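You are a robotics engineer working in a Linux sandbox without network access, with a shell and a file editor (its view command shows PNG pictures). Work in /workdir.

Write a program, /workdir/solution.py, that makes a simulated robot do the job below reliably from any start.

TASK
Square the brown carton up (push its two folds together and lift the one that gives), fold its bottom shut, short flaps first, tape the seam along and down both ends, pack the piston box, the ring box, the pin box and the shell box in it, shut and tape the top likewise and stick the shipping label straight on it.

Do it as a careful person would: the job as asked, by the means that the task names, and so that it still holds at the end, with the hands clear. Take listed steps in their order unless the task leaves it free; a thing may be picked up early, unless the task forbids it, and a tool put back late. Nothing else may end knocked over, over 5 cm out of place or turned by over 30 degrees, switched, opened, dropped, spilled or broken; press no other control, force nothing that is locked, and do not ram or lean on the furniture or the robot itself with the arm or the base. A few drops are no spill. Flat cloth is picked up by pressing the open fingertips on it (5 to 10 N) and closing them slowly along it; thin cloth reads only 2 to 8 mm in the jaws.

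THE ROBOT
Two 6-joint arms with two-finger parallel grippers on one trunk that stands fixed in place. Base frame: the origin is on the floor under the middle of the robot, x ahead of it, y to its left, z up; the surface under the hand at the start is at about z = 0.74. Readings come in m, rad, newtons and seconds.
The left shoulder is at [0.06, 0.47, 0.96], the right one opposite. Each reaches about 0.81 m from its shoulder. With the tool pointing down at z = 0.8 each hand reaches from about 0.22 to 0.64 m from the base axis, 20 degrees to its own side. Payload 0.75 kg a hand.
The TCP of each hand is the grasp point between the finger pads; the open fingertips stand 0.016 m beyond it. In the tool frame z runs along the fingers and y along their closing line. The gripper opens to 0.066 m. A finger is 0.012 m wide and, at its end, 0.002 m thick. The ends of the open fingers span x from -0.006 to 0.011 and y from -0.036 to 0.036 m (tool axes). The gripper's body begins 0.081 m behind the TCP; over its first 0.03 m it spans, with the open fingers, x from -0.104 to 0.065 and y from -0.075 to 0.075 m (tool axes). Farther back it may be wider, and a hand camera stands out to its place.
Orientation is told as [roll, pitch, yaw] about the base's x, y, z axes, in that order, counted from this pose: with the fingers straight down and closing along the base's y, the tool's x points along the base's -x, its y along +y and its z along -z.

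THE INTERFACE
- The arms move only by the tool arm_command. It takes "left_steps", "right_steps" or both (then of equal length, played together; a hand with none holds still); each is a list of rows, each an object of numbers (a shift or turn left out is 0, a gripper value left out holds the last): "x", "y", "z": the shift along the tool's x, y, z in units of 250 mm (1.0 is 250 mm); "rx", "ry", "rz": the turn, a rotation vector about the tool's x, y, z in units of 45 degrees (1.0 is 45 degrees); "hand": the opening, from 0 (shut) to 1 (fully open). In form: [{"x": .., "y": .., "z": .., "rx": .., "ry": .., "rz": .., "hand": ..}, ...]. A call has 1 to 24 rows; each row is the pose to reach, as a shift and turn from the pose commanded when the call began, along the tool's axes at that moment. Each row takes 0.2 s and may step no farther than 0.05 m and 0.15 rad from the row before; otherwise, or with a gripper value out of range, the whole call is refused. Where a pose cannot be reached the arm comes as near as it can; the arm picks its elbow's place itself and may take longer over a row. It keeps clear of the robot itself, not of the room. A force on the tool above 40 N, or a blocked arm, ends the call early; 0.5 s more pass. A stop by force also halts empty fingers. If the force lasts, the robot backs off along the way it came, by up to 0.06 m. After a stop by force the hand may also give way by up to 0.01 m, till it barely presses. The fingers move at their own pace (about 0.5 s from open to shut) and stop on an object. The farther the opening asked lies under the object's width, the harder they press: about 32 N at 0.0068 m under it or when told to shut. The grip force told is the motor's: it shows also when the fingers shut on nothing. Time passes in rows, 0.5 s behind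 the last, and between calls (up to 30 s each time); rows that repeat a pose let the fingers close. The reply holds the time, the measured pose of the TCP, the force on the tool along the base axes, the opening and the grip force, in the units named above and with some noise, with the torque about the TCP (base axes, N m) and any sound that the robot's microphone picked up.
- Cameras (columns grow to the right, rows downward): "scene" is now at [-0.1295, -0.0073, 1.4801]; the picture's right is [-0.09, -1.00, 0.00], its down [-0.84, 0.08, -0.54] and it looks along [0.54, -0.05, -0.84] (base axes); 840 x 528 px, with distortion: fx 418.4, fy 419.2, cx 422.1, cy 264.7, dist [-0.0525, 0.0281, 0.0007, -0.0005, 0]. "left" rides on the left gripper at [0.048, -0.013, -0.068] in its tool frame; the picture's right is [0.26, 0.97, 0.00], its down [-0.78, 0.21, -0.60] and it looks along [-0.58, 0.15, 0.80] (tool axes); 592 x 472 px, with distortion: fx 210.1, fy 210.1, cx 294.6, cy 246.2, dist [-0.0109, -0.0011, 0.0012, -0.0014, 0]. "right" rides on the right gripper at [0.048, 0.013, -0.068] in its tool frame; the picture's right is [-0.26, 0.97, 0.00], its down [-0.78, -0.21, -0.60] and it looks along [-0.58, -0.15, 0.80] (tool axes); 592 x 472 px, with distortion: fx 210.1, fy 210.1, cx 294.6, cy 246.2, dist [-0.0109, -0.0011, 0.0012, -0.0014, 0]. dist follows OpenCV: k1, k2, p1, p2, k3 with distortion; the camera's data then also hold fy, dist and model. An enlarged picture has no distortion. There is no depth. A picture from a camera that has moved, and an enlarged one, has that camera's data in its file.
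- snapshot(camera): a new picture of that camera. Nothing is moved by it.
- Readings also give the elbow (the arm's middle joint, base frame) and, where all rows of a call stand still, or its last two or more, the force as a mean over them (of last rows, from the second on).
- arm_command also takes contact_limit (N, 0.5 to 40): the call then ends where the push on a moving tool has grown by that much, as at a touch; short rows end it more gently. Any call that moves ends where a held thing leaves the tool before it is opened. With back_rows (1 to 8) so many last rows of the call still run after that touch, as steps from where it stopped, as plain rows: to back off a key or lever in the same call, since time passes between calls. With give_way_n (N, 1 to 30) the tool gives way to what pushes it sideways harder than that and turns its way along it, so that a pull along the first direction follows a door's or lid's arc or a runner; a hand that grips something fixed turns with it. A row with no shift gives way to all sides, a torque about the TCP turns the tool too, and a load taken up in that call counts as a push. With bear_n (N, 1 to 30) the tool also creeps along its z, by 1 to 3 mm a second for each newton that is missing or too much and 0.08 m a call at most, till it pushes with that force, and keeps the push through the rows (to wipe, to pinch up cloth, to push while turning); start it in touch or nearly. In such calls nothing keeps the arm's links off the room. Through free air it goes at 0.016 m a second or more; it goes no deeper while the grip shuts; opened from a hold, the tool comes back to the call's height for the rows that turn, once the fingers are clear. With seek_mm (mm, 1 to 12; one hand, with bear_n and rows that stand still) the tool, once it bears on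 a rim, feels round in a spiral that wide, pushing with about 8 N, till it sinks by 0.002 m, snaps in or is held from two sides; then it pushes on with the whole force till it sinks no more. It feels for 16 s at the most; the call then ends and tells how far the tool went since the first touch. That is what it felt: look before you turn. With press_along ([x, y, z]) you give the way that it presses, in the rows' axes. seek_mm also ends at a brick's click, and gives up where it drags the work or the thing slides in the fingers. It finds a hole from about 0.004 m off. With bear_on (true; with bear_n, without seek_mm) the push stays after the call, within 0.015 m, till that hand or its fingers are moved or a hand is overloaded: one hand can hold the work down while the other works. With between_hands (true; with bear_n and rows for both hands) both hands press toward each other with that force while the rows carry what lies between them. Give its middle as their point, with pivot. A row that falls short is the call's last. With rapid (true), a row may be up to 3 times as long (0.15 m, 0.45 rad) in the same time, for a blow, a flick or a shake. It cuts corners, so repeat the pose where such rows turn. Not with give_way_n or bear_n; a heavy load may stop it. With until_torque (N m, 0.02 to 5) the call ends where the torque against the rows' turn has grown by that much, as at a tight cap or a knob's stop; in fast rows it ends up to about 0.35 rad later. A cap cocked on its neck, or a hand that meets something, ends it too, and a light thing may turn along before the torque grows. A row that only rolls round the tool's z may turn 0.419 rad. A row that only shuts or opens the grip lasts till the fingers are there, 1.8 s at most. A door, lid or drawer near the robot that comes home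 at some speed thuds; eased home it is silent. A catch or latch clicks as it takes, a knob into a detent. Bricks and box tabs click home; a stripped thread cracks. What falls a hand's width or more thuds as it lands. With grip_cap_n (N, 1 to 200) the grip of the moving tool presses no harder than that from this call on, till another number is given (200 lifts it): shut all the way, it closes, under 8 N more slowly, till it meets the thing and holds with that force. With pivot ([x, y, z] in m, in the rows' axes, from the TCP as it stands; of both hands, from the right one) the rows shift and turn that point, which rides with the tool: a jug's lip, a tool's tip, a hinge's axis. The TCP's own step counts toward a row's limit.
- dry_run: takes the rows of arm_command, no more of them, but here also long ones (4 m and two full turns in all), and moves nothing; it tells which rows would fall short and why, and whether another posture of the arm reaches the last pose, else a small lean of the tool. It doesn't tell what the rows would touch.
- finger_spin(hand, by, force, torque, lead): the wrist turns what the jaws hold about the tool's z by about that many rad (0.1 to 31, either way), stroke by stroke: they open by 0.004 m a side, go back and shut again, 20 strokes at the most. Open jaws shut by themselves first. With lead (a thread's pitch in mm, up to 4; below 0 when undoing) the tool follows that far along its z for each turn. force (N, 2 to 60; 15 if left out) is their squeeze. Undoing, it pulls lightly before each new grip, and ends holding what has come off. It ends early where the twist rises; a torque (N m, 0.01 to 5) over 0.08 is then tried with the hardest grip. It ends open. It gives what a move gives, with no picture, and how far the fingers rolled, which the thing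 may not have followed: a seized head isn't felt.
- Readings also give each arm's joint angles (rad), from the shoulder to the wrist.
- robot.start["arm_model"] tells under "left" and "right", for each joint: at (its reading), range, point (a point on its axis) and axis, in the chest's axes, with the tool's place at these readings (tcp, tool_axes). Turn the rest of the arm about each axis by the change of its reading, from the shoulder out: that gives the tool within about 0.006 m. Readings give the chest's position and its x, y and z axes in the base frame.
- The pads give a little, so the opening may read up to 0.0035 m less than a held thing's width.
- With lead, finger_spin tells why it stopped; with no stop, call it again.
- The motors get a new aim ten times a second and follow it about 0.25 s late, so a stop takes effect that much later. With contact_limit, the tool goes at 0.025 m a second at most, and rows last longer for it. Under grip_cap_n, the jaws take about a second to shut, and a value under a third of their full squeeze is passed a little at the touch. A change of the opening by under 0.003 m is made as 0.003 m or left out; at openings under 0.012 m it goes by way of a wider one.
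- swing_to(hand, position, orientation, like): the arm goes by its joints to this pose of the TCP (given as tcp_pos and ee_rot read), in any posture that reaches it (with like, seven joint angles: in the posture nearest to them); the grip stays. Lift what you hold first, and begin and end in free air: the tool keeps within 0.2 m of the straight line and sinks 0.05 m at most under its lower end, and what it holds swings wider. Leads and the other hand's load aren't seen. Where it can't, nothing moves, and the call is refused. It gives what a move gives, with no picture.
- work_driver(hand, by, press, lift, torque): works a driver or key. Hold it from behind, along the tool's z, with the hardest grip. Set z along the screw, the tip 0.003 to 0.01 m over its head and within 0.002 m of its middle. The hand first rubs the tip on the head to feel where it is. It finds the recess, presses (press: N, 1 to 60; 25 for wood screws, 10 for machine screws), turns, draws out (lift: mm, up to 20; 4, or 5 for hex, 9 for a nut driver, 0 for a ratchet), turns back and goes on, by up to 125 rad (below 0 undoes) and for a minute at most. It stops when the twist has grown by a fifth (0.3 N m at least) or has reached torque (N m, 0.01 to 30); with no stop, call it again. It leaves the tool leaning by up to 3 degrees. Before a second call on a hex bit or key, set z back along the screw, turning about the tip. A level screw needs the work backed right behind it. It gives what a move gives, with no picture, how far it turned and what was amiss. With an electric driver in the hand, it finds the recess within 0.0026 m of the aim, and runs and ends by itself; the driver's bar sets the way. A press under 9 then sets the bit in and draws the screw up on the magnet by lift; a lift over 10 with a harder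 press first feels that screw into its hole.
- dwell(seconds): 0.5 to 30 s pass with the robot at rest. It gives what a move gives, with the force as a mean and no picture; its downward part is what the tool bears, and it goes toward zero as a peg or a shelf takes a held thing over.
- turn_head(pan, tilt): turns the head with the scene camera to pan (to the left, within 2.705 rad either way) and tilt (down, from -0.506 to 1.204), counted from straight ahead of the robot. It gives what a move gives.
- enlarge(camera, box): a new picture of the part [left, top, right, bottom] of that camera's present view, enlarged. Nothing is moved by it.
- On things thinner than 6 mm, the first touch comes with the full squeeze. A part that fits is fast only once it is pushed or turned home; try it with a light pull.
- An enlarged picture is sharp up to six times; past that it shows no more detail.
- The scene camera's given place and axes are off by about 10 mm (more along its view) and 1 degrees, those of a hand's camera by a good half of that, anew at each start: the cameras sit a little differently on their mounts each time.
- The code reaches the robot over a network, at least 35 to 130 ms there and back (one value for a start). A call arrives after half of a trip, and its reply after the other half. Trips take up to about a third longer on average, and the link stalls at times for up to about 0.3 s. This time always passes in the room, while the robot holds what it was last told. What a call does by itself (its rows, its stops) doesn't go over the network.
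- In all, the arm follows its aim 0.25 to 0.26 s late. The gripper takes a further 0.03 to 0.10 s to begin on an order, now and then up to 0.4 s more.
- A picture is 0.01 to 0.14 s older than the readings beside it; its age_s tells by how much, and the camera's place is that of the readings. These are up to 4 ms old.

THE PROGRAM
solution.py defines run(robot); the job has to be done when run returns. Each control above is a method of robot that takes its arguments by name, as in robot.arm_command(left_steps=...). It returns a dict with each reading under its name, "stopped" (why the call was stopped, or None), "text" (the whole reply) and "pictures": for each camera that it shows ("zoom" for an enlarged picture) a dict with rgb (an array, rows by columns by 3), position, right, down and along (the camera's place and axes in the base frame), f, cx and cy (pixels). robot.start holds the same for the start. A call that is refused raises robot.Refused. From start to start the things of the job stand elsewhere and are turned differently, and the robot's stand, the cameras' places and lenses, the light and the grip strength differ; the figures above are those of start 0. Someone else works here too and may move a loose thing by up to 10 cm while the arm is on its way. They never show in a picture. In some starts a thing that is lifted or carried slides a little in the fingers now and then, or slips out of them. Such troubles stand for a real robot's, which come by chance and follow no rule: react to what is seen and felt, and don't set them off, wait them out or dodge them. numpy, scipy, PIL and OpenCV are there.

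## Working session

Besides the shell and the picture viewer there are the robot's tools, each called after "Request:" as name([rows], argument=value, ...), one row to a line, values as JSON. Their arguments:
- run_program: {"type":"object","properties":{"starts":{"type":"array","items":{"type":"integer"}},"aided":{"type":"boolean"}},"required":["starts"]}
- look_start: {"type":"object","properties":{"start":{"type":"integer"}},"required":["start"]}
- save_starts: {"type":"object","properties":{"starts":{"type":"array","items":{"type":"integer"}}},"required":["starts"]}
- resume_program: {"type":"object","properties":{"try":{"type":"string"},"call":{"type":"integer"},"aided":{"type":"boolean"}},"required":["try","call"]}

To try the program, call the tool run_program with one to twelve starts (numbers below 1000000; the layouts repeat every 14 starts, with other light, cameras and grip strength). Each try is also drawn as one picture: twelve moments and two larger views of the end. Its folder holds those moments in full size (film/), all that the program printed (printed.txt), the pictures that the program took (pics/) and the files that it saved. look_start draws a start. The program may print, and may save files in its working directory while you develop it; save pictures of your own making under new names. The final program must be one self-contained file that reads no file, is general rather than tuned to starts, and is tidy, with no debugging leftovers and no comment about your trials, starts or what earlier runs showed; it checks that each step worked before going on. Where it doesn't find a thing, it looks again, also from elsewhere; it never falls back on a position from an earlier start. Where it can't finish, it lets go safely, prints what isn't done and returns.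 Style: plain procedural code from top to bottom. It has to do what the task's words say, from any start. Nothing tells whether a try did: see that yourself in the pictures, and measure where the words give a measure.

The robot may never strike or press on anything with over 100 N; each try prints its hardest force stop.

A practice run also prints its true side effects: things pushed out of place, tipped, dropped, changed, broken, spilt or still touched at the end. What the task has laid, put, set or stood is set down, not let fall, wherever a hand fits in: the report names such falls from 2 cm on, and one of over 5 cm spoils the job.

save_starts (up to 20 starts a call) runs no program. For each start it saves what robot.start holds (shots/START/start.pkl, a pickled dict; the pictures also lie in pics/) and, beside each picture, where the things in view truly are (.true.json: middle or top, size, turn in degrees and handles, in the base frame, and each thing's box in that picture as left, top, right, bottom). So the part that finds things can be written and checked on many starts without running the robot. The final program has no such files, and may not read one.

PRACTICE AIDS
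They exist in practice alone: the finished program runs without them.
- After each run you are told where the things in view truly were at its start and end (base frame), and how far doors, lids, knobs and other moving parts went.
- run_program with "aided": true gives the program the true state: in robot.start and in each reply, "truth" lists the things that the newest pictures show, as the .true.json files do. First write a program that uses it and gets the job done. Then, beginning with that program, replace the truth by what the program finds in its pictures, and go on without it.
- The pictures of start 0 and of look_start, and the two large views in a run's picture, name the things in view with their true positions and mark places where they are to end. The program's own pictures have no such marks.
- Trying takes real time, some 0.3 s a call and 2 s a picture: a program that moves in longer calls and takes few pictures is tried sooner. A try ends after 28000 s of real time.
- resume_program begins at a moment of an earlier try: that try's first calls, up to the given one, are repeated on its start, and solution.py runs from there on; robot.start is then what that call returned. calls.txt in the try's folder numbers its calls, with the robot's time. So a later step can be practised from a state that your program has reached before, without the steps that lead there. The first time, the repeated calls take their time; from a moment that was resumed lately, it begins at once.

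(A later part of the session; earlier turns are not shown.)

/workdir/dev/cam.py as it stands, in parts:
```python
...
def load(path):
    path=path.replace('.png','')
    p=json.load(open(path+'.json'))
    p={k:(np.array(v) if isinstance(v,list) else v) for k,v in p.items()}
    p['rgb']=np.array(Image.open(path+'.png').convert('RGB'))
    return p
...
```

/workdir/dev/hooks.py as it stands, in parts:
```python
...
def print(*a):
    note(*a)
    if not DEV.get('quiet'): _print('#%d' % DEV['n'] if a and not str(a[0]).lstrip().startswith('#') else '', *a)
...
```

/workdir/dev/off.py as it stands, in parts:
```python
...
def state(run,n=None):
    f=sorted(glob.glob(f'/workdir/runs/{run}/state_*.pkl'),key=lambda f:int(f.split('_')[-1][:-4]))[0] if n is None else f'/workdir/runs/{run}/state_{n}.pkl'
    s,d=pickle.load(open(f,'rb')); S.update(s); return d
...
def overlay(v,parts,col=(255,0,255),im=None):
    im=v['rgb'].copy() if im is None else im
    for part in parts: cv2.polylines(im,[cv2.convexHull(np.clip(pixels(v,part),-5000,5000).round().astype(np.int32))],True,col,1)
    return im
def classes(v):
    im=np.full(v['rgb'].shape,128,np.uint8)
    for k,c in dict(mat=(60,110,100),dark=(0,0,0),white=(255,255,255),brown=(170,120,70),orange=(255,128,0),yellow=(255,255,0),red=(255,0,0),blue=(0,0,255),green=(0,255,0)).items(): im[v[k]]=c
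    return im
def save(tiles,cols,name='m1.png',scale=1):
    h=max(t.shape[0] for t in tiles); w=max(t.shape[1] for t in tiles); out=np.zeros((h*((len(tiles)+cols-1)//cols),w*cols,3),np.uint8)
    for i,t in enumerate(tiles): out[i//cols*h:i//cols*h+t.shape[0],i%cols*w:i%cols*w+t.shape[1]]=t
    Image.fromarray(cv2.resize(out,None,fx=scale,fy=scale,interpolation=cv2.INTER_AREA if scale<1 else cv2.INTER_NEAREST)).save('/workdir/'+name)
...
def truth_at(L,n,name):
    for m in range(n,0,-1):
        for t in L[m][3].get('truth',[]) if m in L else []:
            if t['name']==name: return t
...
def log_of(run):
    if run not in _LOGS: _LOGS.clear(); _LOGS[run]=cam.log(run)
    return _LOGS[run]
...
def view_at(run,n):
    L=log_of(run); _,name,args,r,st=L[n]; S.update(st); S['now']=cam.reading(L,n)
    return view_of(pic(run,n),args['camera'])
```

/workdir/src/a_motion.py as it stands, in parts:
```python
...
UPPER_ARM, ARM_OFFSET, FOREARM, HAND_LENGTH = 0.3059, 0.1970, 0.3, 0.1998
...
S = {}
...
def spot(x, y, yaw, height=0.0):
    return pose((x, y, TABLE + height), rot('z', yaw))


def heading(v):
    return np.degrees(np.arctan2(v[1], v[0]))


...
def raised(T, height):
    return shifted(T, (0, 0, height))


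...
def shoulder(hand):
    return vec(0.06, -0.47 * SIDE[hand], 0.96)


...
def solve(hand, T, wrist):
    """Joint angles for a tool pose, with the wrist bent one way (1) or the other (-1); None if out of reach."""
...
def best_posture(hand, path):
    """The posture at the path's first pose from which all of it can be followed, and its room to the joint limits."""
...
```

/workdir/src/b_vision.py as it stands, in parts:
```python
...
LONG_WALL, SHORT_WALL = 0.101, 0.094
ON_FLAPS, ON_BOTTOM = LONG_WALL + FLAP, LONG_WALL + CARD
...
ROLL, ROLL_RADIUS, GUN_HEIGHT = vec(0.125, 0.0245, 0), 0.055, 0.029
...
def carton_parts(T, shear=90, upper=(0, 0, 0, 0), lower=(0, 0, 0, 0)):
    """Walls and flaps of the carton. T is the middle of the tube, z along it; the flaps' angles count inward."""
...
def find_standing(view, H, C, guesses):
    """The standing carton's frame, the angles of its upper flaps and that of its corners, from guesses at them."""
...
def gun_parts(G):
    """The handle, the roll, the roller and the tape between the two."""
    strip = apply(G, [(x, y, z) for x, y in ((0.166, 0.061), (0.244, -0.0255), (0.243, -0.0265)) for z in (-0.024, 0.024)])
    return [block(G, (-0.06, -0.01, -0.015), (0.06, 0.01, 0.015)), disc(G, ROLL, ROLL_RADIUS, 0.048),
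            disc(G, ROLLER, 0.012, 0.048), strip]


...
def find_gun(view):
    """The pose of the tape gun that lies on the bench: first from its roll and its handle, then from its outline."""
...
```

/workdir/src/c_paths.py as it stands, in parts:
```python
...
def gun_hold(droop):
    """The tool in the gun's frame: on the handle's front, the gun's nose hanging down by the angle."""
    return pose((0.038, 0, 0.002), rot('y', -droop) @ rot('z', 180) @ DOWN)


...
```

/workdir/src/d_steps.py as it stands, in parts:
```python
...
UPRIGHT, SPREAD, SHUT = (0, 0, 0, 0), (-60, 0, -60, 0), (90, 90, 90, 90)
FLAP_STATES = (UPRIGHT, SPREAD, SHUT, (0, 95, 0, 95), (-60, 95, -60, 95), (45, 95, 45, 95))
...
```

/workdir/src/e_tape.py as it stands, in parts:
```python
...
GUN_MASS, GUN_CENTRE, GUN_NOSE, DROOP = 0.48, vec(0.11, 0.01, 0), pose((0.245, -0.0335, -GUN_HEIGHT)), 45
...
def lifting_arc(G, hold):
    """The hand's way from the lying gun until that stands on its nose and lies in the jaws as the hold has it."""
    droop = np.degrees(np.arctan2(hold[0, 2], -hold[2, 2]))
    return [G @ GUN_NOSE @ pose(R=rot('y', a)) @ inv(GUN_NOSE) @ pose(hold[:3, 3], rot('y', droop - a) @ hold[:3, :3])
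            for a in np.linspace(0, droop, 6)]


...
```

```bash
cd /workdir; cat dev/cam.py dev/handboxes.py
```

```text
import json,numpy as np,cv2
from PIL import Image
def load(path):
    path=path.replace('.png','')
    p=json.load(open(path+'.json'))
    p={k:(np.array(v) if isinstance(v,list) else v) for k,v in p.items()}
    p['rgb']=np.array(Image.open(path+'.png').convert('RGB'))
    return p
def KD(p):
    return np.array([[p['f'],0,p['cx']],[0,p.get('fy',p['f']),p['cy']],[0,0,1.]]),np.array(p.get('dist',np.zeros(5)),float)
def RC(p):
    R=np.c_[p['right'],p['down'],p['along']];u,_,vt=np.linalg.svd(R);return u@vt
def proj(p,P):
    K,D=KD(p);P=np.asarray(P,float);c=(P.reshape(-1,3)-p['position'])@RC(p)
    x=c[:,0]/c[:,2];y=c[:,1]/c[:,2];r2=x*x+y*y;k=1+D[0]*r2+D[1]*r2*r2
    xd=x*k+2*D[2]*x*y+D[3]*(r2+2*x*x);yd=y*k+D[2]*(r2+2*y*y)+2*D[3]*x*y
    return np.c_[K[0,0]*xd+K[0,2],K[1,1]*yd+K[1,2]].reshape(P.shape[:-1]+(2,))
def ray(p,uv):
    K,D=KD(p);q=cv2.undistortPoints(np.array(uv,float).reshape(-1,1,2),K,D).reshape(-1,2)
    d=np.c_[q,np.ones(len(q))]@RC(p).T;return d/np.linalg.norm(d,axis=1)[:,None]
def onz(p,uv,z):
    d=ray(p,uv);return p['position']+d*((z-p['position'][2])/d[:,2])[:,None]
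def ortho(p,z,x0,x1,y0,y1,res=0.0005,grid=0.02):
    X,Y=np.meshgrid(np.arange(x1,x0,-res),np.arange(y1,y0,-res),indexing='ij')
    uv=proj(p,np.dstack([X,Y,np.full_like(X,z)])).astype(np.float32)
    im=cv2.remap(p['rgb'],uv[...,0],uv[...,1],cv2.INTER_CUBIC)
    if grid:
        for x in np.arange(np.ceil(x0/grid)*grid,x1,grid):
            r=int((x1-x)/res);im[r:r+1,::3]=(255,255,0);cv2.putText(im,'%.2f'%x,(0,r),0,0.35,(255,255,0))
        for y in np.arange(np.ceil(y0/grid)*grid,y1,grid):
            c=int((y1-y)/res);im[::3,c:c+1]=(255,255,0);cv2.putText(im,'%.2f'%y,(c,10),0,0.35,(255,255,0))
    return im
import pickle
def log(run):
    f=open(f'/workdir/runs/{run}/log.pkl','rb');L={}
    while True:
        try: e=pickle.load(f);L[e[0]]=e
        except EOFError: return L
def reading(L,n):
    while 'clock' not in L[n][3]: n-=1
    return L[n][3]
"""hand views of boxes: label refit against the truth"""
exec(open('/workdir/dev/off.py').read())
rng=np.random.default_rng(0); tiles=[]; errs=[]
for run in sys.argv[1:]:
    state(run); L=log_of(run); out=[]
    for n in sorted(L):
        _,nm,args,r,st=L[n]
        if nm!='snapshot' or args['camera']=='scene' or n<66: continue
        S.update(st); S['now']=cam.reading(L,n); M=measured(args['camera'])
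        for name in BOXES:
            t=next((t for t in r.get('truth',[]) if t['name']==name),None)
            if t is None or t['centre'][2]>TABLE+BOXES[name][1][2]/2+0.002: continue
            d=apply(inv(M),t['centre'])
            if np.hypot(d[0],d[1])>0.03 or d[2]>0.14: continue
            half=np.array(BOXES[name][1])/2; v=view_at(run,n)
            Bx=spot(*(np.array(t['centre'][:2])+rng.normal(0,0.004,2)),t['yaw']+rng.normal(0,4),half[2]); S['share']=np.zeros(2)
            T=box_from_above(v,(Bx,half))
            if T is None: out.append('%d %s NONE %s'%(n,name[:4],S['share'])); tiles.append(overlay(v,[block(Bx,-half,half)])[50:350,150:450])
            else:
                e=(T[:2,3]-t['centre'][:2])*1000; a=wrap(heading(T[:3,0])-t['yaw'],90); errs.append((*e,a,*S['share'])); out.append('%s %.0f,%.0f/%.0f'%(name[:3],*e,a))
    print(run,' | '.join(out))
errs=np.array(errs); print(len(errs),errs.mean(0),errs.std(0),errs.min(0),errs.max(0))
if tiles: save(tiles[:12],4)
```

```bash
cd /workdir && cat > /tmp/t1.py <<'E'
exec(open('/workdir/dev/off.py').read())
tiles=[]
for run,mk,n in (('058_start10',452,495),('058_start13',173,216)):
    state(run,mk); L=log_of(run)
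    print([(m,L[m][1]) for m in range(n-4,n+4)])
    v=view_at(run,n); t=truth_at(L,n,'red tape gun'); print(t)
    def look_closely(view,p,r): return view
    G=find_gun(v); print(G[:3,3],heading(G[:3,0]), 'home',S['gun home'][:3,3],heading(S['gun home'][:3,0]))
    tiles.append(overlay(v,gun_parts(G)))
    for g in (G,S['gun home']):
        arc=lifting_arc(g,gun_hold(DROOP)); path=[raised(arc[0],0.12)]+arc+[raised(arc[-1],0.12)]
        print(best_posture('right',path))
        for T in path: print(solve('right',T,1), np.linalg.norm(T[:3,3]-T[:3,2]*HAND_LENGTH-shoulder('right')))
save(tiles,2,scale=0.7)
E
python3 /tmp/t1.py
```

```text
[(491, 'arm_command'), (492, 'snapshot'), (493, 'enlarge'), (494, 'snapshot'), (495, 'enlarge'), (496, 'arm_command'), (497, 'arm_command'), (498, 'snapshot')]
{'name': 'red tape gun', 'centre': [0.433, -0.434, 0.769], 'size': [0.307, 0.125, 0.058], 'yaw': 8.0, 'tilt': 0, 'foot_top_z': [0.74, 0.798], 'handles': [[0.343, -0.465, 0.769]]}
[ 0.349 -0.46   0.769] 8.669640103555748 home [ 0.347 -0.464  0.769] 10.579153947504429
(array([ 0.047,  0.056,  2.099, -0.   ,  0.987,  3.037]), np.float64(-0.008449026233365409))
[ 0.047  0.056  2.099 -0.     0.987  3.037] 0.3520971068400791
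[ 0.047  0.355  2.198 -0.     0.588  3.037] 0.3270940619256294
[ 0.049  0.28   2.159 -0.     0.702  3.04 ] 0.3370004802273956
[ 0.053  0.233  2.09  -0.     0.819  3.043] 0.35417755199707585
[ 0.058  0.215  1.995 -0.     0.932  3.048] 0.37724717506046956
[ 0.063  0.227  1.876 -0.     1.038  3.053] 0.40469113607137946
[ 0.068  0.266  1.737 -0.     1.139  3.058] 0.43507676125097855
[ 0.068  0.17   1.46  -0.     1.512  3.058] 0.48910414410833336
(array([0.04 , 0.049, 2.108, 0.   , 0.985, 2.996]), np.float64(0.024172633182204528))
[0.04  0.049 2.108 0.    0.985 2.996] 0.3497875663143531
[0.04  0.35  2.208 0.    0.583 2.996] 0.324601601598988
[0.043 0.274 2.169 0.    0.698 3.   ] 0.33448899968522866
[0.048 0.226 2.1   0.    0.815 3.005] 0.35164275201208955
[0.054 0.208 2.005 0.    0.928 3.011] 0.3746806536791269
[0.061 0.219 1.887 0.    1.035 3.018] 0.4020817968035891
[0.069 0.258 1.749 0.    1.135 3.026] 0.43241308392984057
[0.069 0.16  1.473 0.    1.509 3.026] 0.4867416742838988
[(212, 'arm_command'), (213, 'snapshot'), (214, 'enlarge'), (215, 'snapshot'), (216, 'enlarge'), (217, 'arm_command'), (218, 'arm_command'), (219, 'snapshot')]
{'name': 'red tape gun', 'centre': [0.429, -0.386, 0.769], 'size': [0.307, 0.125, 0.058], 'yaw': 10.0, 'tilt': 0, 'foot_top_z': [0.74, 0.798], 'handles': [[0.34, -0.419, 0.769]]}
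[ 0.34  -0.417  0.769] 12.593027638804257 home [ 0.342 -0.418  0.769] 9.801179029308807
(array([0.19 , 0.043, 2.115, 0.   , 0.983, 3.112]), np.float64(-0.0680188697994919))
[0.19  0.043 2.115 0.    0.983 3.112] 0.3479385191253495
[0.19  0.346 2.216 0.    0.579 3.112] 0.32255258205915394
[0.191 0.269 2.177 0.    0.695 3.113] 0.3325265305429677
[0.192 0.221 2.108 0.    0.812 3.114] 0.349818099767163
[0.193 0.203 2.012 0.    0.926 3.115] 0.3730228821086612
[0.195 0.215 1.894 0.    1.033 3.116] 0.4006007744520308
[0.196 0.253 1.755 0.    1.132 3.118] 0.43110566730308825
[0.196 0.155 1.479 0.    1.507 3.118] 0.4856278660288519
(array([ 0.182,  0.049,  2.108, -0.   ,  0.985, -3.13 ]), np.float64(-0.08263004313313482))
[ 0.182  0.049  2.108 -0.     0.985 -3.13 ] 0.34973914359843655
[ 0.182  0.35   2.208 -0.     0.583 -3.13 ] 0.3245604055506167
[ 0.182  0.274  2.169 -0.     0.698 -3.131] 0.3345277838529734
[ 0.182  0.227  2.1   -0.     0.816 -3.131] 0.3518010914905523
[ 0.181  0.209  2.004 -0.     0.929 -3.131] 0.3749840698464822
[ 0.181  0.221  1.885 -0.     1.035 -3.132] 0.4025432806111988
[ 0.18   0.26   1.746 -0.     1.136 -3.133] 0.4330363713248852
[ 0.18   0.162  1.47  -0.     1.51  -3.133] 0.4872829938880231
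```

```bash
cd /workdir && cat > /tmp/t2.py <<'E'
exec(open('/workdir/dev/off.py').read())
s=pickle.load(open(glob.glob('/workdir/shots/0/start.pkl')[0],'rb'))
for j in s['arm_model']['right']['joints'] if 'joints' in s['arm_model']['right'] else s['arm_model']['right']: print(j)
for run in sorted(glob.glob('/workdir/runs/05[78]*')):
    run=os.path.basename(run); L=log_of(run); out=[]
    for n in sorted(L):
        if L[n][2].get('grip_cap_n')==10: out.append('%d:%.2f'%(n,L[n][4]['q']['right'][5]))
        if 'rip' in L[n][3]['text'].split('heard')[-1] and 'heard' in L[n][3]['text']: out.append('rip%d:%s'%(n,L[n][4]['q']['right'][3:].round(1)))
    print(run,' '.join(out[:6]))
E
python3 /tmp/t2.py 2>&1 | cut -c1-220
```

```text
at
range
point
axis
slides
tcp
tool_axes
057_start0 355:2.85 rip366:[ 0.2  1.  -0.3] rip367:[ 0.2  1.  -0.3] rip369:[-0.9  1.4  0.6] rip371:[-1.2  1.6  0.6] 382:2.90
057_start1 
057_start2 259:2.84 rip270:[ 0.2  1.  -0.3] rip271:[ 0.2  1.  -0.3] rip273:[-0.9  1.4  0.6] rip275:[-1.2  1.6  0.7] 286:2.91
057_start3 303:2.28 rip314:[ 0.2  1.  -0.3] rip315:[ 0.2  1.  -0.3] rip317:[-0.8  1.4  0.6] rip319:[-1.1  1.6  0.7] 330:2.46
057_start4 226:2.69 rip237:[ 0.2  1.  -0.4] rip238:[ 0.2  1.  -0.4] rip240:[-0.9  1.4  0.6] rip242:[-1.2  1.6  0.7] 253:2.77
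057_start5 303:2.73 rip314:[ 0.2  1.  -0.3] rip315:[ 0.2  1.  -0.3] rip317:[-0.8  1.5  0.7] rip319:[-1.1  1.7  0.7] 330:2.79
057_start7 265:2.98 rip276:[ 0.2  1.1 -0.4] rip277:[ 0.2  1.1 -0.4] rip279:[-0.8  1.4  0.6] rip281:[-1.1  1.6  0.6] 292:3.05
057_start8 
058_start10 245:2.99 rip256:[ 0.2  1.  -0.3] rip257:[ 0.2  1.  -0.3] rip259:[-0.9  1.4  0.6] rip261:[-1.2  1.6  0.7] 272:3.00
058_start11 
058_start12 256:-2.99 rip266:[ 0.2  1.  -0.4] rip267:[ 0.2  1.  -0.4] rip269:[-0.8  1.3  0.6] rip271:[-1.2  1.6  0.7] 281:-3.04
058_start13 
058_start15 310:2.98 rip321:[ 0.1  1.  -0.2] rip322:[ 0.1  1.  -0.2] rip324:[-0.8  1.6  0.7] rip326:[-1.1  1.8  0.7] 337:3.03
058_start17 300:2.27 rip311:[ 0.2  1.  -0.4] rip312:[ 0.2  1.  -0.4] rip314:[-0.9  1.4  0.6] rip316:[-1.2  1.6  0.7] 327:2.47
058_start22 
058_start9 
```

```bash
cd /workdir && cat > /tmp/t2.py <<'E'
exec(open('/workdir/dev/off.py').read())
s=pickle.load(open(glob.glob('/workdir/shots/0/start.pkl')[0],'rb'))
print(s['arm_model']['right']['range'])
for k in range(14):
    t=json.load(open(glob.glob('/workdir/shots/%d/pics/*scene.true.json'%k)[0])) if glob.glob('/workdir/shots/%d/pics/*scene.true.json'%k) else None
    if t is None: print(k, os.listdir('/workdir/shots/%d'%k)); continue
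    t=t if isinstance(t,list) else t.get('things',t)
    g=[x for x in t if x['name']=='red tape gun']
    if g:
        g=g[0]; G=spot(*g['handles'][0][:2],g['yaw'],GUN_HEIGHT); arc=lifting_arc(G,gun_hold(45))
        print(k,g['handles'][0],g['yaw'],solve('right',arc[0],1)[5].round(2),solve('right',arc[-1],1)[5].round(2))
E
sed -i '1a import json' /tmp/t2.py; python3 /tmp/t2.py 2>&1 | cut -c1-220
```

```text
[[-3.05433, 3.05433], [-1.81514, 1.22173], [0.0, 0.0], [0.03491, 3.10669], [-3.05433, 3.05433], [-1.8326, 2.19911], [-3.05433, 3.05433]]
1 [0.34, -0.469, 0.769] 10.0 2.99 3.02
3 [0.24, -0.669, 0.769] 10.0 2.24 2.43
5 [0.34, -0.569, 0.769] 10.0 2.68 2.77
7 [0.34, -0.469, 0.769] 10.0 2.99 3.02
8 [0.34, -0.569, 0.769] 10.0 2.68 2.77
9 [0.34, -0.419, 0.769] 10.0 -3.14 -3.14
11 [0.39, -0.369, 0.769] 10.0 -3.03 -3.05
13 [0.34, -0.419, 0.769] 10.0 -3.14 -3.14
```

```bash
cd /workdir && cat > /tmp/t3.py <<'E'
exec(open('/workdir/dev/off.py').read())
tiles=[]
state('058_start11',164); L=log_of('058_start11')
print([(m,L[m][1],L[m][2].get('camera')) for m in range(198,232) if L[m][1] in('snapshot','enlarge')])
state('058_start17',500); L=log_of('058_start17')
print([(m,L[m][1],L[m][2].get('camera')) for m in range(538,550) if L[m][1] in('snapshot','enlarge')])
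E
python3 /tmp/t3.py
```

```text
[(202, 'snapshot', 'scene'), (203, 'enlarge', 'scene'), (204, 'snapshot', 'scene'), (205, 'enlarge', 'scene'), (207, 'snapshot', 'scene'), (208, 'enlarge', 'scene'), (211, 'snapshot', 'scene'), (212, 'enlarge', 'scene'), (216, 'snapshot', 'left'), (217, 'enlarge', 'left'), (220, 'snapshot', 'right'), (222, 'snapshot', 'scene'), (223, 'enlarge', 'scene'), (224, 'snapshot', 'scene'), (225, 'enlarge', 'scene'), (226, 'snapshot', 'scene'), (227, 'enlarge', 'scene'), (228, 'snapshot', 'scene'), (229, 'enlarge', 'scene'), (230, 'snapshot', 'scene'), (231, 'enlarge', 'scene')]
[(540, 'snapshot', 'scene'), (541, 'enlarge', 'scene'), (542, 'snapshot', 'scene'), (543, 'enlarge', 'scene'), (546, 'snapshot', 'right'), (549, 'snapshot', 'scene')]
```

```bash
cd /workdir && cat > /tmp/t3.py <<'E'
exec(open('/workdir/dev/off.py').read())
tiles=[]
state('058_start11',164)
for n in (205,220):
    v=view_at('058_start11',n); tiles+= [v['rgb'],classes(v)]
state('058_start17',500)
v=view_at('058_start17',546); tiles+= [v['rgb'],classes(v)]
save([cv2.resize(t,(640,480)) for t in tiles],2,scale=0.9)
E
python3 /tmp/t3.py
```

```text
(no output)
```

View /workdir/m1.png

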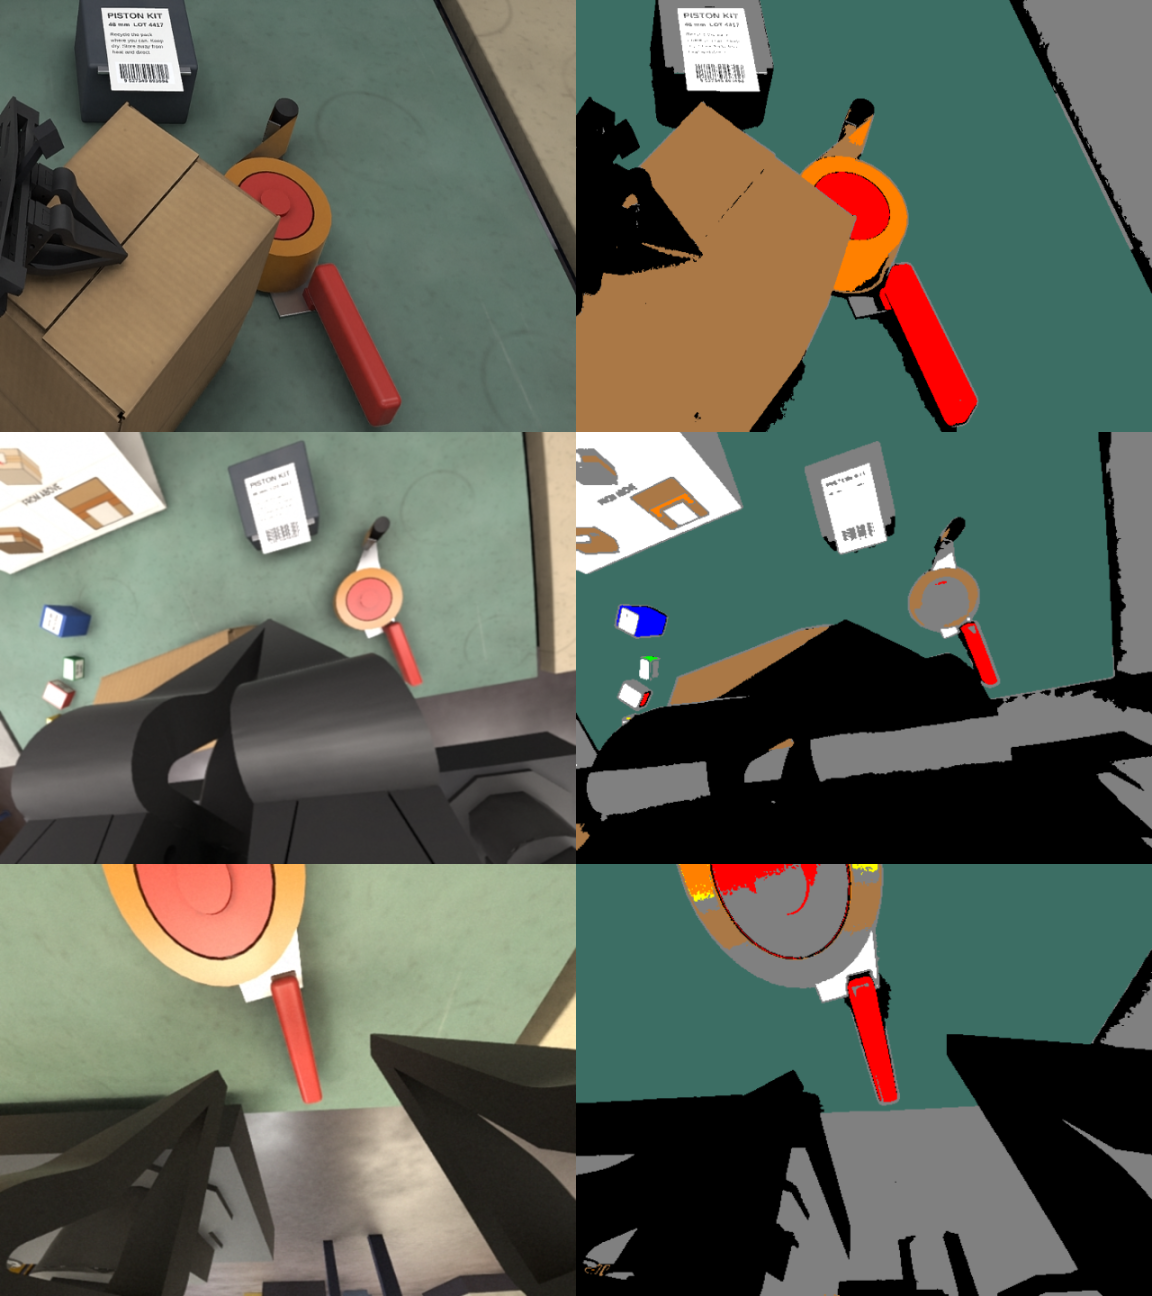

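```bash
cd /workdir && cat > /tmp/t4.py <<'E'
exec(open('/workdir/dev/off.py').read())
run='058_start17'; state(run,500); L=log_of(run)
print([(m,L[m][1][:4],L[m][2].get('camera','')[:1]) for m in range(546,580)])
def look_closely(view,p,r): return view
_bf=best_fit
def best_fit(*a):
    t=time.time(); r=_bf(*a); print('   q=%.2f  %.1fs'%(r[1],time.time()-t), r[0]); return r
tiles=[]
for n in [m for m in range(548,570) if L[m][1]=='enlarge']:
    v=view_at(run,n); t=truth_at(L,n,'brown carton'); print(n,t['centre'],t['yaw'],[ (x['name'][13:],round(x['now'])) for x in L[n][3].get('truth',[]) if 'now' in x and abs(x['now'])>3])
    for g in ([SHUT],FLAP_STATES):
        r=find_standing(v,ON_BOTTOM,S['taping'],g)
    if r: tiles.append(overlay(v,carton_parts(raised(r[0],ON_BOTTOM-LONG_WALL/2),r[2],r[1],[90]*4)))
save(tiles[:6],3,scale=0.5)
E
python3 /tmp/t4.py
```

```text
[(546, 'snap', 'r'), (547, 'arm_', ''), (548, 'arm_', ''), (549, 'snap', 's'), (550, 'enla', 's'), (551, 'snap', 's'), (552, 'enla', 's'), (553, 'snap', 's'), (554, 'enla', 's'), (555, 'snap', 's'), (556, 'enla', 's'), (557, 'snap', 's'), (558, 'enla', 's'), (559, 'arm_', ''), (560, 'arm_', ''), (561, 'snap', 's'), (562, 'enla', 's'), (563, 'arm_', ''), (564, 'arm_', ''), (565, 'snap', 's'), (566, 'enla', 's'), (567, 'snap', 's'), (568, 'enla', 's'), (569, 'snap', 's'), (570, 'enla', 's'), (571, 'snap', 's'), (572, 'enla', 's'), (573, 'snap', 's'), (574, 'enla', 's'), (575, 'arm_', ''), (576, 'snap', 's'), (577, 'enla', 's'), (578, 'arm_', ''), (579, 'arm_', '')]
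550 [0.422, -0.086, 0.792] -49.0 [('back top flap', 40), ('right top flap', 95), ('front top flap', 44), ('right wall', 88), ('back wall', 92), ('left top flap', 96)]
   q=0.91  0.1s [  0.366  -0.134 -48.235  89.858  37.78   89.979  89.953  89.978]
   q=0.91  0.4s [  0.366  -0.134 -48.235  89.858  37.779  89.979  89.953  89.978]
552 [0.422, -0.086, 0.792] -49.0 [('back top flap', 40), ('right top flap', 95), ('front top flap', 44), ('right wall', 88), ('back wall', 92), ('left top flap', 96)]
   q=0.88  0.1s [  0.367  -0.134 -48.416  89.963  38.039  89.987  89.971  89.986]
   q=0.88  0.3s [  0.367  -0.134 -48.417  89.963  38.039  89.987  89.971  89.986]
554 [0.422, -0.086, 0.792] -49.0 [('back top flap', 40), ('right top flap', 95), ('front top flap', 44), ('right wall', 88), ('back wall', 92), ('left top flap', 96)]
556 [0.422, -0.086, 0.792] -49.0 [('back top flap', 40), ('right top flap', 95), ('front top flap', 44), ('right wall', 88), ('back wall', 92), ('left top flap', 96)]
558 [0.422, -0.086, 0.792] -49.0 [('back top flap', 40), ('right top flap', 95), ('front top flap', 44), ('right wall', 88), ('back wall', 92), ('left top flap', 96)]
   q=0.91  0.1s [  0.366  -0.134 -48.214  89.816  37.645  89.98   89.955  89.979]
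   q=0.91  0.4s [  0.366  -0.134 -48.215  89.816  37.644  89.98   89.955  89.979]
562 [0.422, -0.086, 0.792] -49.0 [('right top flap', 95), ('left top flap', 96), ('right wall', 88), ('left wall', 88), ('back top flap', 40), ('front top flap', 44), ('right bottom flap', 90), ('left bottom flap', 90), ('back wall', 92), ('back bottom flap', 90)]
   q=0.79  0.6s [  0.371  -0.139 -47.815  85.278  37.295  89.291  90.552  89.981]
   q=0.99  0.6s [  0.366  -0.133 -47.865  90.787  37.274  94.977  44.793  94.978]
566 [0.422, -0.086, 0.792] -49.0 [('back top flap', 40), ('right top flap', 95), ('front top flap', 44), ('back wall', 92), ('left top flap', 96), ('right wall', 88)]
   q=0.92  0.1s [  0.367  -0.134 -48.267  89.641  37.545  89.979  89.546  89.977]
   q=0.92  0.4s [  0.367  -0.134 -48.267  89.641  37.544  89.979  89.546  89.977]
568 [0.422, -0.086, 0.792] -49.0 [('back top flap', 40), ('right top flap', 95), ('front top flap', 44), ('back wall', 92), ('left top flap', 96), ('right wall', 88)]
   q=0.89  0.1s [  0.366  -0.134 -48.476  89.762  41.153  89.987  89.97   89.986]
   q=0.89  0.3s [  0.366  -0.134 -48.476  89.761  41.156  89.987  89.97   89.986]
```

```bash
cd /workdir && cat > /tmp/t5.py <<'E'
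exec(open('/workdir/dev/off.py').read())
run='058_start12'; state(run,606); L=log_of(run)
for m in range(620,min(max(L)+1,650)):
    r=L[m][3]; t=[x for x in r.get('truth',[]) if 'label' in x['name']]
    print(m,L[m][1],L[m][2].get('camera',''),len(L[m][2].get('right_steps',[])),r.get('right_tcp_pos'),r.get('right_opening'),r.get('right_grasp_force'),r.get('right_wrist_force'),[(x['name'],x['centre'],x.get('yaw'),x.get('tilt')) for x in t][:2])
print(L[628][3]['text'][:600])
E
python3 /tmp/t5.py | cut -c1-330; ls runs/058_start12 runs/058_start12/film
```

```text
620 snapshot scene 0 None None None None [('shipping label', [0.672, -0.2, 0.815], -76.0, 0)]
621 enlarge scene 0 None None None None [('shipping label', [0.672, -0.2, 0.815], -76.0, 0)]
622 arm_command  21 [0.5567, -0.2167, 0.9503] 0.0275 0.1 [1.3, -0.1, 1.6] [('shipping label', [0.672, -0.2, 0.815], -76.0, 0), ('label feeder', [0.697, -0.194, 0.777], -76.0, 0)]
623 snapshot scene 0 None None None None [('shipping label', [0.672, -0.2, 0.815], -76.0, 0), ('label feeder', [0.697, -0.194, 0.777], -76.0, 0)]
624 enlarge scene 0 None None None None [('shipping label', [0.672, -0.2, 0.815], -76.0, 0), ('label feeder', [0.697, -0.194, 0.777], -76.0, 0)]
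625 arm_command  8 [0.5637, -0.2067, 0.8322] 0.0275 0.1 [-3.8, -2.1, 2.4] [('shipping label', [0.672, -0.2, 0.815], -76.0, 0), ('label feeder', [0.697, -0.194, 0.777], -76.0, 0)]
626 arm_command  6 [0.6033, -0.1995, 0.8312] 0.0275 0.0 [-4.6, -2.3, 1.5] [('shipping label', [0.672, -0.2, 0.815], -76.0, 0), ('label feeder', [0.697, -0.194, 0.777], -76.0, 0)]
627 arm_command  4 [0.605, -0.1985, 0.8332] 0.003 26.4 [-10.5, -3.6, 8.0] [('shipping label', [0.674, -0.199, 0.819], -76.0, 0), ('label feeder', [0.697, -0.194, 0.777], -76.0, 0)]
628 arm_command  16 [0.5357, -0.216, 0.8661] 0.0 19.9 [-0.6, -0.5, -0.4] [('shipping label', [0.628, -0.209, 0.812], -75.0, 4), ('label feeder', [0.697, -0.194, 0.777], -76.0, 0)]
629 arm_command  12 [0.5152, -0.2298, 1.0359] 0.0 20.6 [-0.8, -0.3, -2.6] [('shipping label', [0.628, -0.209, 0.812], -75.0, 4), ('label feeder', [0.697, -0.194, 0.777], -76.0, 0)]
630 arm_command  9 [0.473, -0.3672, 1.3822] 0.0 20.2 [-0.1, 0.5, -2.5] [('shipping label', [0.628, -0.209, 0.812], -75.0, 4)]
631 swing_to  0 [0.4729, -0.3679, 1.3829] 0.0 20.3 [-1.5, -2.0, -4.1] [('shipping label', [0.628, -0.209, 0.812], -75.0, 4)]
632 snapshot scene 0 None None None None [('shipping label', [0.628, -0.209, 0.812], -75.0, 4)]
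633 enlarge scene 0 None None None None [('shipping label', [0.628, -0.209, 0.812], -75.0, 4)]
634 arm_command  24 [0.4329, -0.0244, 1.0698] 0.0 20.7 [1.2, 0.9, 2.0] [('shipping label', [0.628, -0.209, 0.812], -75.0, 4), ('label feeder', [0.697, -0.194, 0.777], -76.0, 0)]
635 arm_command  5 [0.3761, -0.0172, 0.9734] 0.0 20.1 [0.9, 0.9, 1.2] [('shipping label', [0.628, -0.209, 0.812], -75.0, 4), ('label feeder', [0.697, -0.194, 0.777], -76.0, 0)]
636 snapshot scene 0 None None None None [('shipping label', [0.628, -0.209, 0.812], -75.0, 4), ('label feeder', [0.697, -0.194, 0.777], -76.0, 0)]
637 enlarge scene 0 None None None None [('shipping label', [0.628, -0.209, 0.812], -75.0, 4), ('label feeder', [0.697, -0.194, 0.777], -76.0, 0)]
638 arm_command  6 [0.3723, -0.0157, 0.9114] 0.0 20.0 [1.2, 0.5, 1.9] [('shipping label', [0.628, -0.209, 0.812], -75.0, 4), ('label feeder', [0.697, -0.194, 0.777], -76.0, 0)]
639 snapshot scene 0 None None None None [('shipping label', [0.628, -0.209, 0.812], -75.0, 4), ('label feeder', [0.697, -0.194, 0.777], -76.0, 0)]
640 enlarge scene 0 None None None None [('shipping label', [0.628, -0.209, 0.812], -75.0, 4), ('label feeder', [0.697, -0.194, 0.777], -76.0, 0)]
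641 arm_command  8 [0.3757, -0.0413, 1.0025] 0.0 20.6 [-0.3, 0.7, -2.7] [('shipping label', [0.628, -0.209, 0.812], -75.0, 4), ('label feeder', [0.697, -0.194, 0.777], -76.0, 0)]
642 arm_command  11 [0.3288, -0.1862, 1.3913] 0.0 20.7 [-0.6, 0.6, -2.0] [('shipping label', [0.628, -0.209, 0.812], -75.0, 4)]
643 snapshot scene 0 None None None None [('shipping label', [0.628, -0.209, 0.812], -75.0, 4)]
644 enlarge scene 0 None None None None [('shipping label', [0.628, -0.209, 0.812], -75.0, 4)]
645 snapshot scene 0 None None None None [('shipping label', [0.628, -0.209, 0.812], -75.0, 4)]
646 enlarge scene 0 None None None None [('shipping label', [0.628, -0.209, 0.812], -75.0, 4)]
647 arm_command  19 [0.5122, -0.222, 0.9533] 0.028 0.1 [0.7, 0.1, 1.0] [('shipping label', [0.628, -0.209, 0.812], -75.0, 4), ('label feeder', [0.697, -0.194, 0.777], -76.0, 0)]
648 snapshot scene 0 None None None None [('shipping label', [0.628, -0.209, 0.812], -75.0, 4), ('label feeder', [0.697, -0.194, 0.777], -76.0, 0)]
649 enlarge scene 0 None None None None [('shipping label', [0.628, -0.209, 0.812], -75.0, 4), ('label feeder', [0.697, -0.194, 0.777], -76.0, 0)]
clock: 1124.8
left_tcp_pos: [0.4205, 0.2678, 1.2832]
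left_ee_rot: [1.04, -0.711, -1.928]
left_wrist_force: [1.3, -0.3, 1.6]
left_wrist_torque: [0.08, 0.04, -0.01]
left_opening: 0.0598
left_grasp_force: 0.0
left_joint angles: [0.346, -0.351, 0.0, 1.59, 0.485, 0.815, -1.286]
left_elbow: [0.0159, 0.4861, 1.262]
right_tcp_pos: [0.5357, -0.216, 0.8661]
right_ee_rot: [0.998, -0.063, -1.244]
right_wrist_force: [-0.6, -0.5, -0.4]
right_wrist_torque: [-0.02, -0.18, -0.07]
right_opening: 0.0
right_grasp_force: 19.9
right_joint angles: [0.581, 0.449, 0.0, 1.997, 0.733, -0.374, 0.96]
right_elbow: [0.214, 
runs/058_start12:
calls.txt
film
film.png
log.pkl
notes.txt
pics
printed.txt
solution.py
state_163.pkl
state_190.pkl
state_208.pkl
state_295.pkl
state_297.pkl
state_330.pkl
state_343.pkl
state_371.pkl
state_397.pkl
state_423.pkl
state_449.pkl
state_5.pkl
state_604.pkl
state_606.pkl
state_72.pkl

runs/058_start12/film:
00_0s.png
01_520s.png
02_626s.png
03_807s.png
04_951s.png
05_1008s.png
06_1079s.png
07_1116s.png
08_1152s.png
09_1175s.png
10_1190s.png
11_1203s.png
```

```bash
cd /workdir && cat > /tmp/t5.py <<'E'
exec(open('/workdir/dev/off.py').read())
run='058_start12'; state(run,606); L=log_of(run)
for m in range(649,min(max(L)+1,690)):
    r=L[m][3]; t=[x for x in r.get('truth',[]) if 'shipping label' in x['name']]
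    if L[m][1]=='arm_command': print(m,len(L[m][2].get('right_steps',[])),r.get('right_tcp_pos'),r.get('right_opening'),r.get('right_grasp_force'),r.get('right_wrist_force'),[(x['centre'],x.get('yaw'),x.get('tilt')) for x in t][:2])
tiles=[view_at(run,n)['rgb'] for n in (621,646,649)]+[np.array(Image.open(f'/workdir/runs/{run}/film/11_1203s.png').convert('RGB'))]
save([cv2.resize(t,(640,480)) for t in tiles],2)
for run in ('058_start15','057_start0','057_start2','057_start4'):
    L=log_of(run); n=[m for m in sorted(L) if L[m][1]=='arm_command' and L[m][2].get('right_steps',[{}])[0].get('hand',9)==0 and len(L[m][2]['right_steps'])==4 and 'x' not in L[m][2]['right_steps'][0]][-1]
    print(run,[(L[m][3].get('right_opening'),L[m][3].get('right_grasp_force')) for m in range(n,n+9) if 'clock' in L[m][3]])
E
python3 /tmp/t5.py | cut -c1-330
```

```text
650 8 [0.517, -0.2121, 0.8327] 0.028 0.0 [-3.1, -1.6, 1.9] [([0.628, -0.209, 0.812], -75.0, 4)]
651 6 [0.5564, -0.205, 0.8328] 0.028 0.0 [-4.1, -3.2, 1.4] [([0.628, -0.209, 0.812], -75.0, 4)]
652 4 [0.5571, -0.2046, 0.8317] 0.0 20.4 [-3.9, -1.8, 1.6] [([0.628, -0.209, 0.812], -75.0, 4)]
653 16 [0.4716, -0.2333, 0.9681] 0.0 20.0 [0.7, 0.2, -3.1] [([0.628, -0.209, 0.812], -75.0, 4)]
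656 19 [0.3764, -0.0184, 0.9728] 0.0 20.5 [-5.0, -3.0, 1.0] [([0.628, -0.209, 0.812], -75.0, 4)]
659 6 [0.3755, -0.0176, 0.9116] 0.0 20.6 [1.3, 2.0, 1.6] [([0.628, -0.209, 0.812], -75.0, 4)]
662 8 [0.3798, -0.0439, 1.0011] 0.0 20.2 [-0.8, -0.1, -2.9] [([0.628, -0.209, 0.812], -75.0, 4)]
663 11 [0.3279, -0.1858, 1.3918] 0.0 20.5 [-0.5, 0.9, -3.0] [([0.628, -0.209, 0.812], -75.0, 4)]
668 19 [0.5115, -0.2205, 0.952] 0.028 0.0 [0.1, 0.3, 1.0] [([0.628, -0.209, 0.812], -75.0, 4)]
671 8 [0.5173, -0.2118, 0.8327] 0.028 0.0 [-3.1, -1.8, 2.6] [([0.628, -0.209, 0.812], -75.0, 4)]
672 6 [0.5562, -0.2039, 0.8323] 0.028 0.0 [-3.9, -2.8, 1.3] [([0.628, -0.209, 0.812], -75.0, 4)]
673 4 [0.5571, -0.2038, 0.8316] 0.0 20.9 [-2.9, -1.6, 1.6] [([0.628, -0.209, 0.811], -75.0, 4)]
674 16 [0.4715, -0.2326, 0.968] 0.0 20.0 [0.0, -0.3, -3.3] [([0.628, -0.209, 0.811], -75.0, 4)]
677 19 [0.3758, -0.0186, 0.9714] 0.0 20.2 [-5.3, -3.8, 0.5] [([0.628, -0.209, 0.811], -75.0, 4)]
680 6 [0.3745, -0.018, 0.9106] 0.0 20.3 [0.5, 1.0, 1.7] [([0.628, -0.209, 0.811], -75.0, 4)]
683 8 [0.3789, -0.0439, 1.0009] 0.0 21.0 [-0.4, -0.1, -3.5] [([0.628, -0.209, 0.811], -75.0, 4)]
684 11 [0.3292, -0.1855, 1.3919] 0.0 20.4 [-0.2, 0.0, -2.3] [([0.628, -0.209, 0.811], -75.0, 4)]
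058_start15 [(0.0035, 19.1), (0.0003, 20.2), (0.0003, 19.9), (0.0003, 20.1), (0.0003, 19.5)]
057_start0 [(0.0003, 31.7), (0.0, 32.0), (0.0, 31.8), (0.0, 32.5)]
057_start2 [(0.0, 32.7), (0.0, 32.4), (0.0, 33.2), (0.0, 33.0), (0.0, 33.5)]
057_start4 [(0.0, 32.9), (0.0, 33.1), (0.0, 32.9), (0.0, 33.5), (0.0, 33.2)]
```

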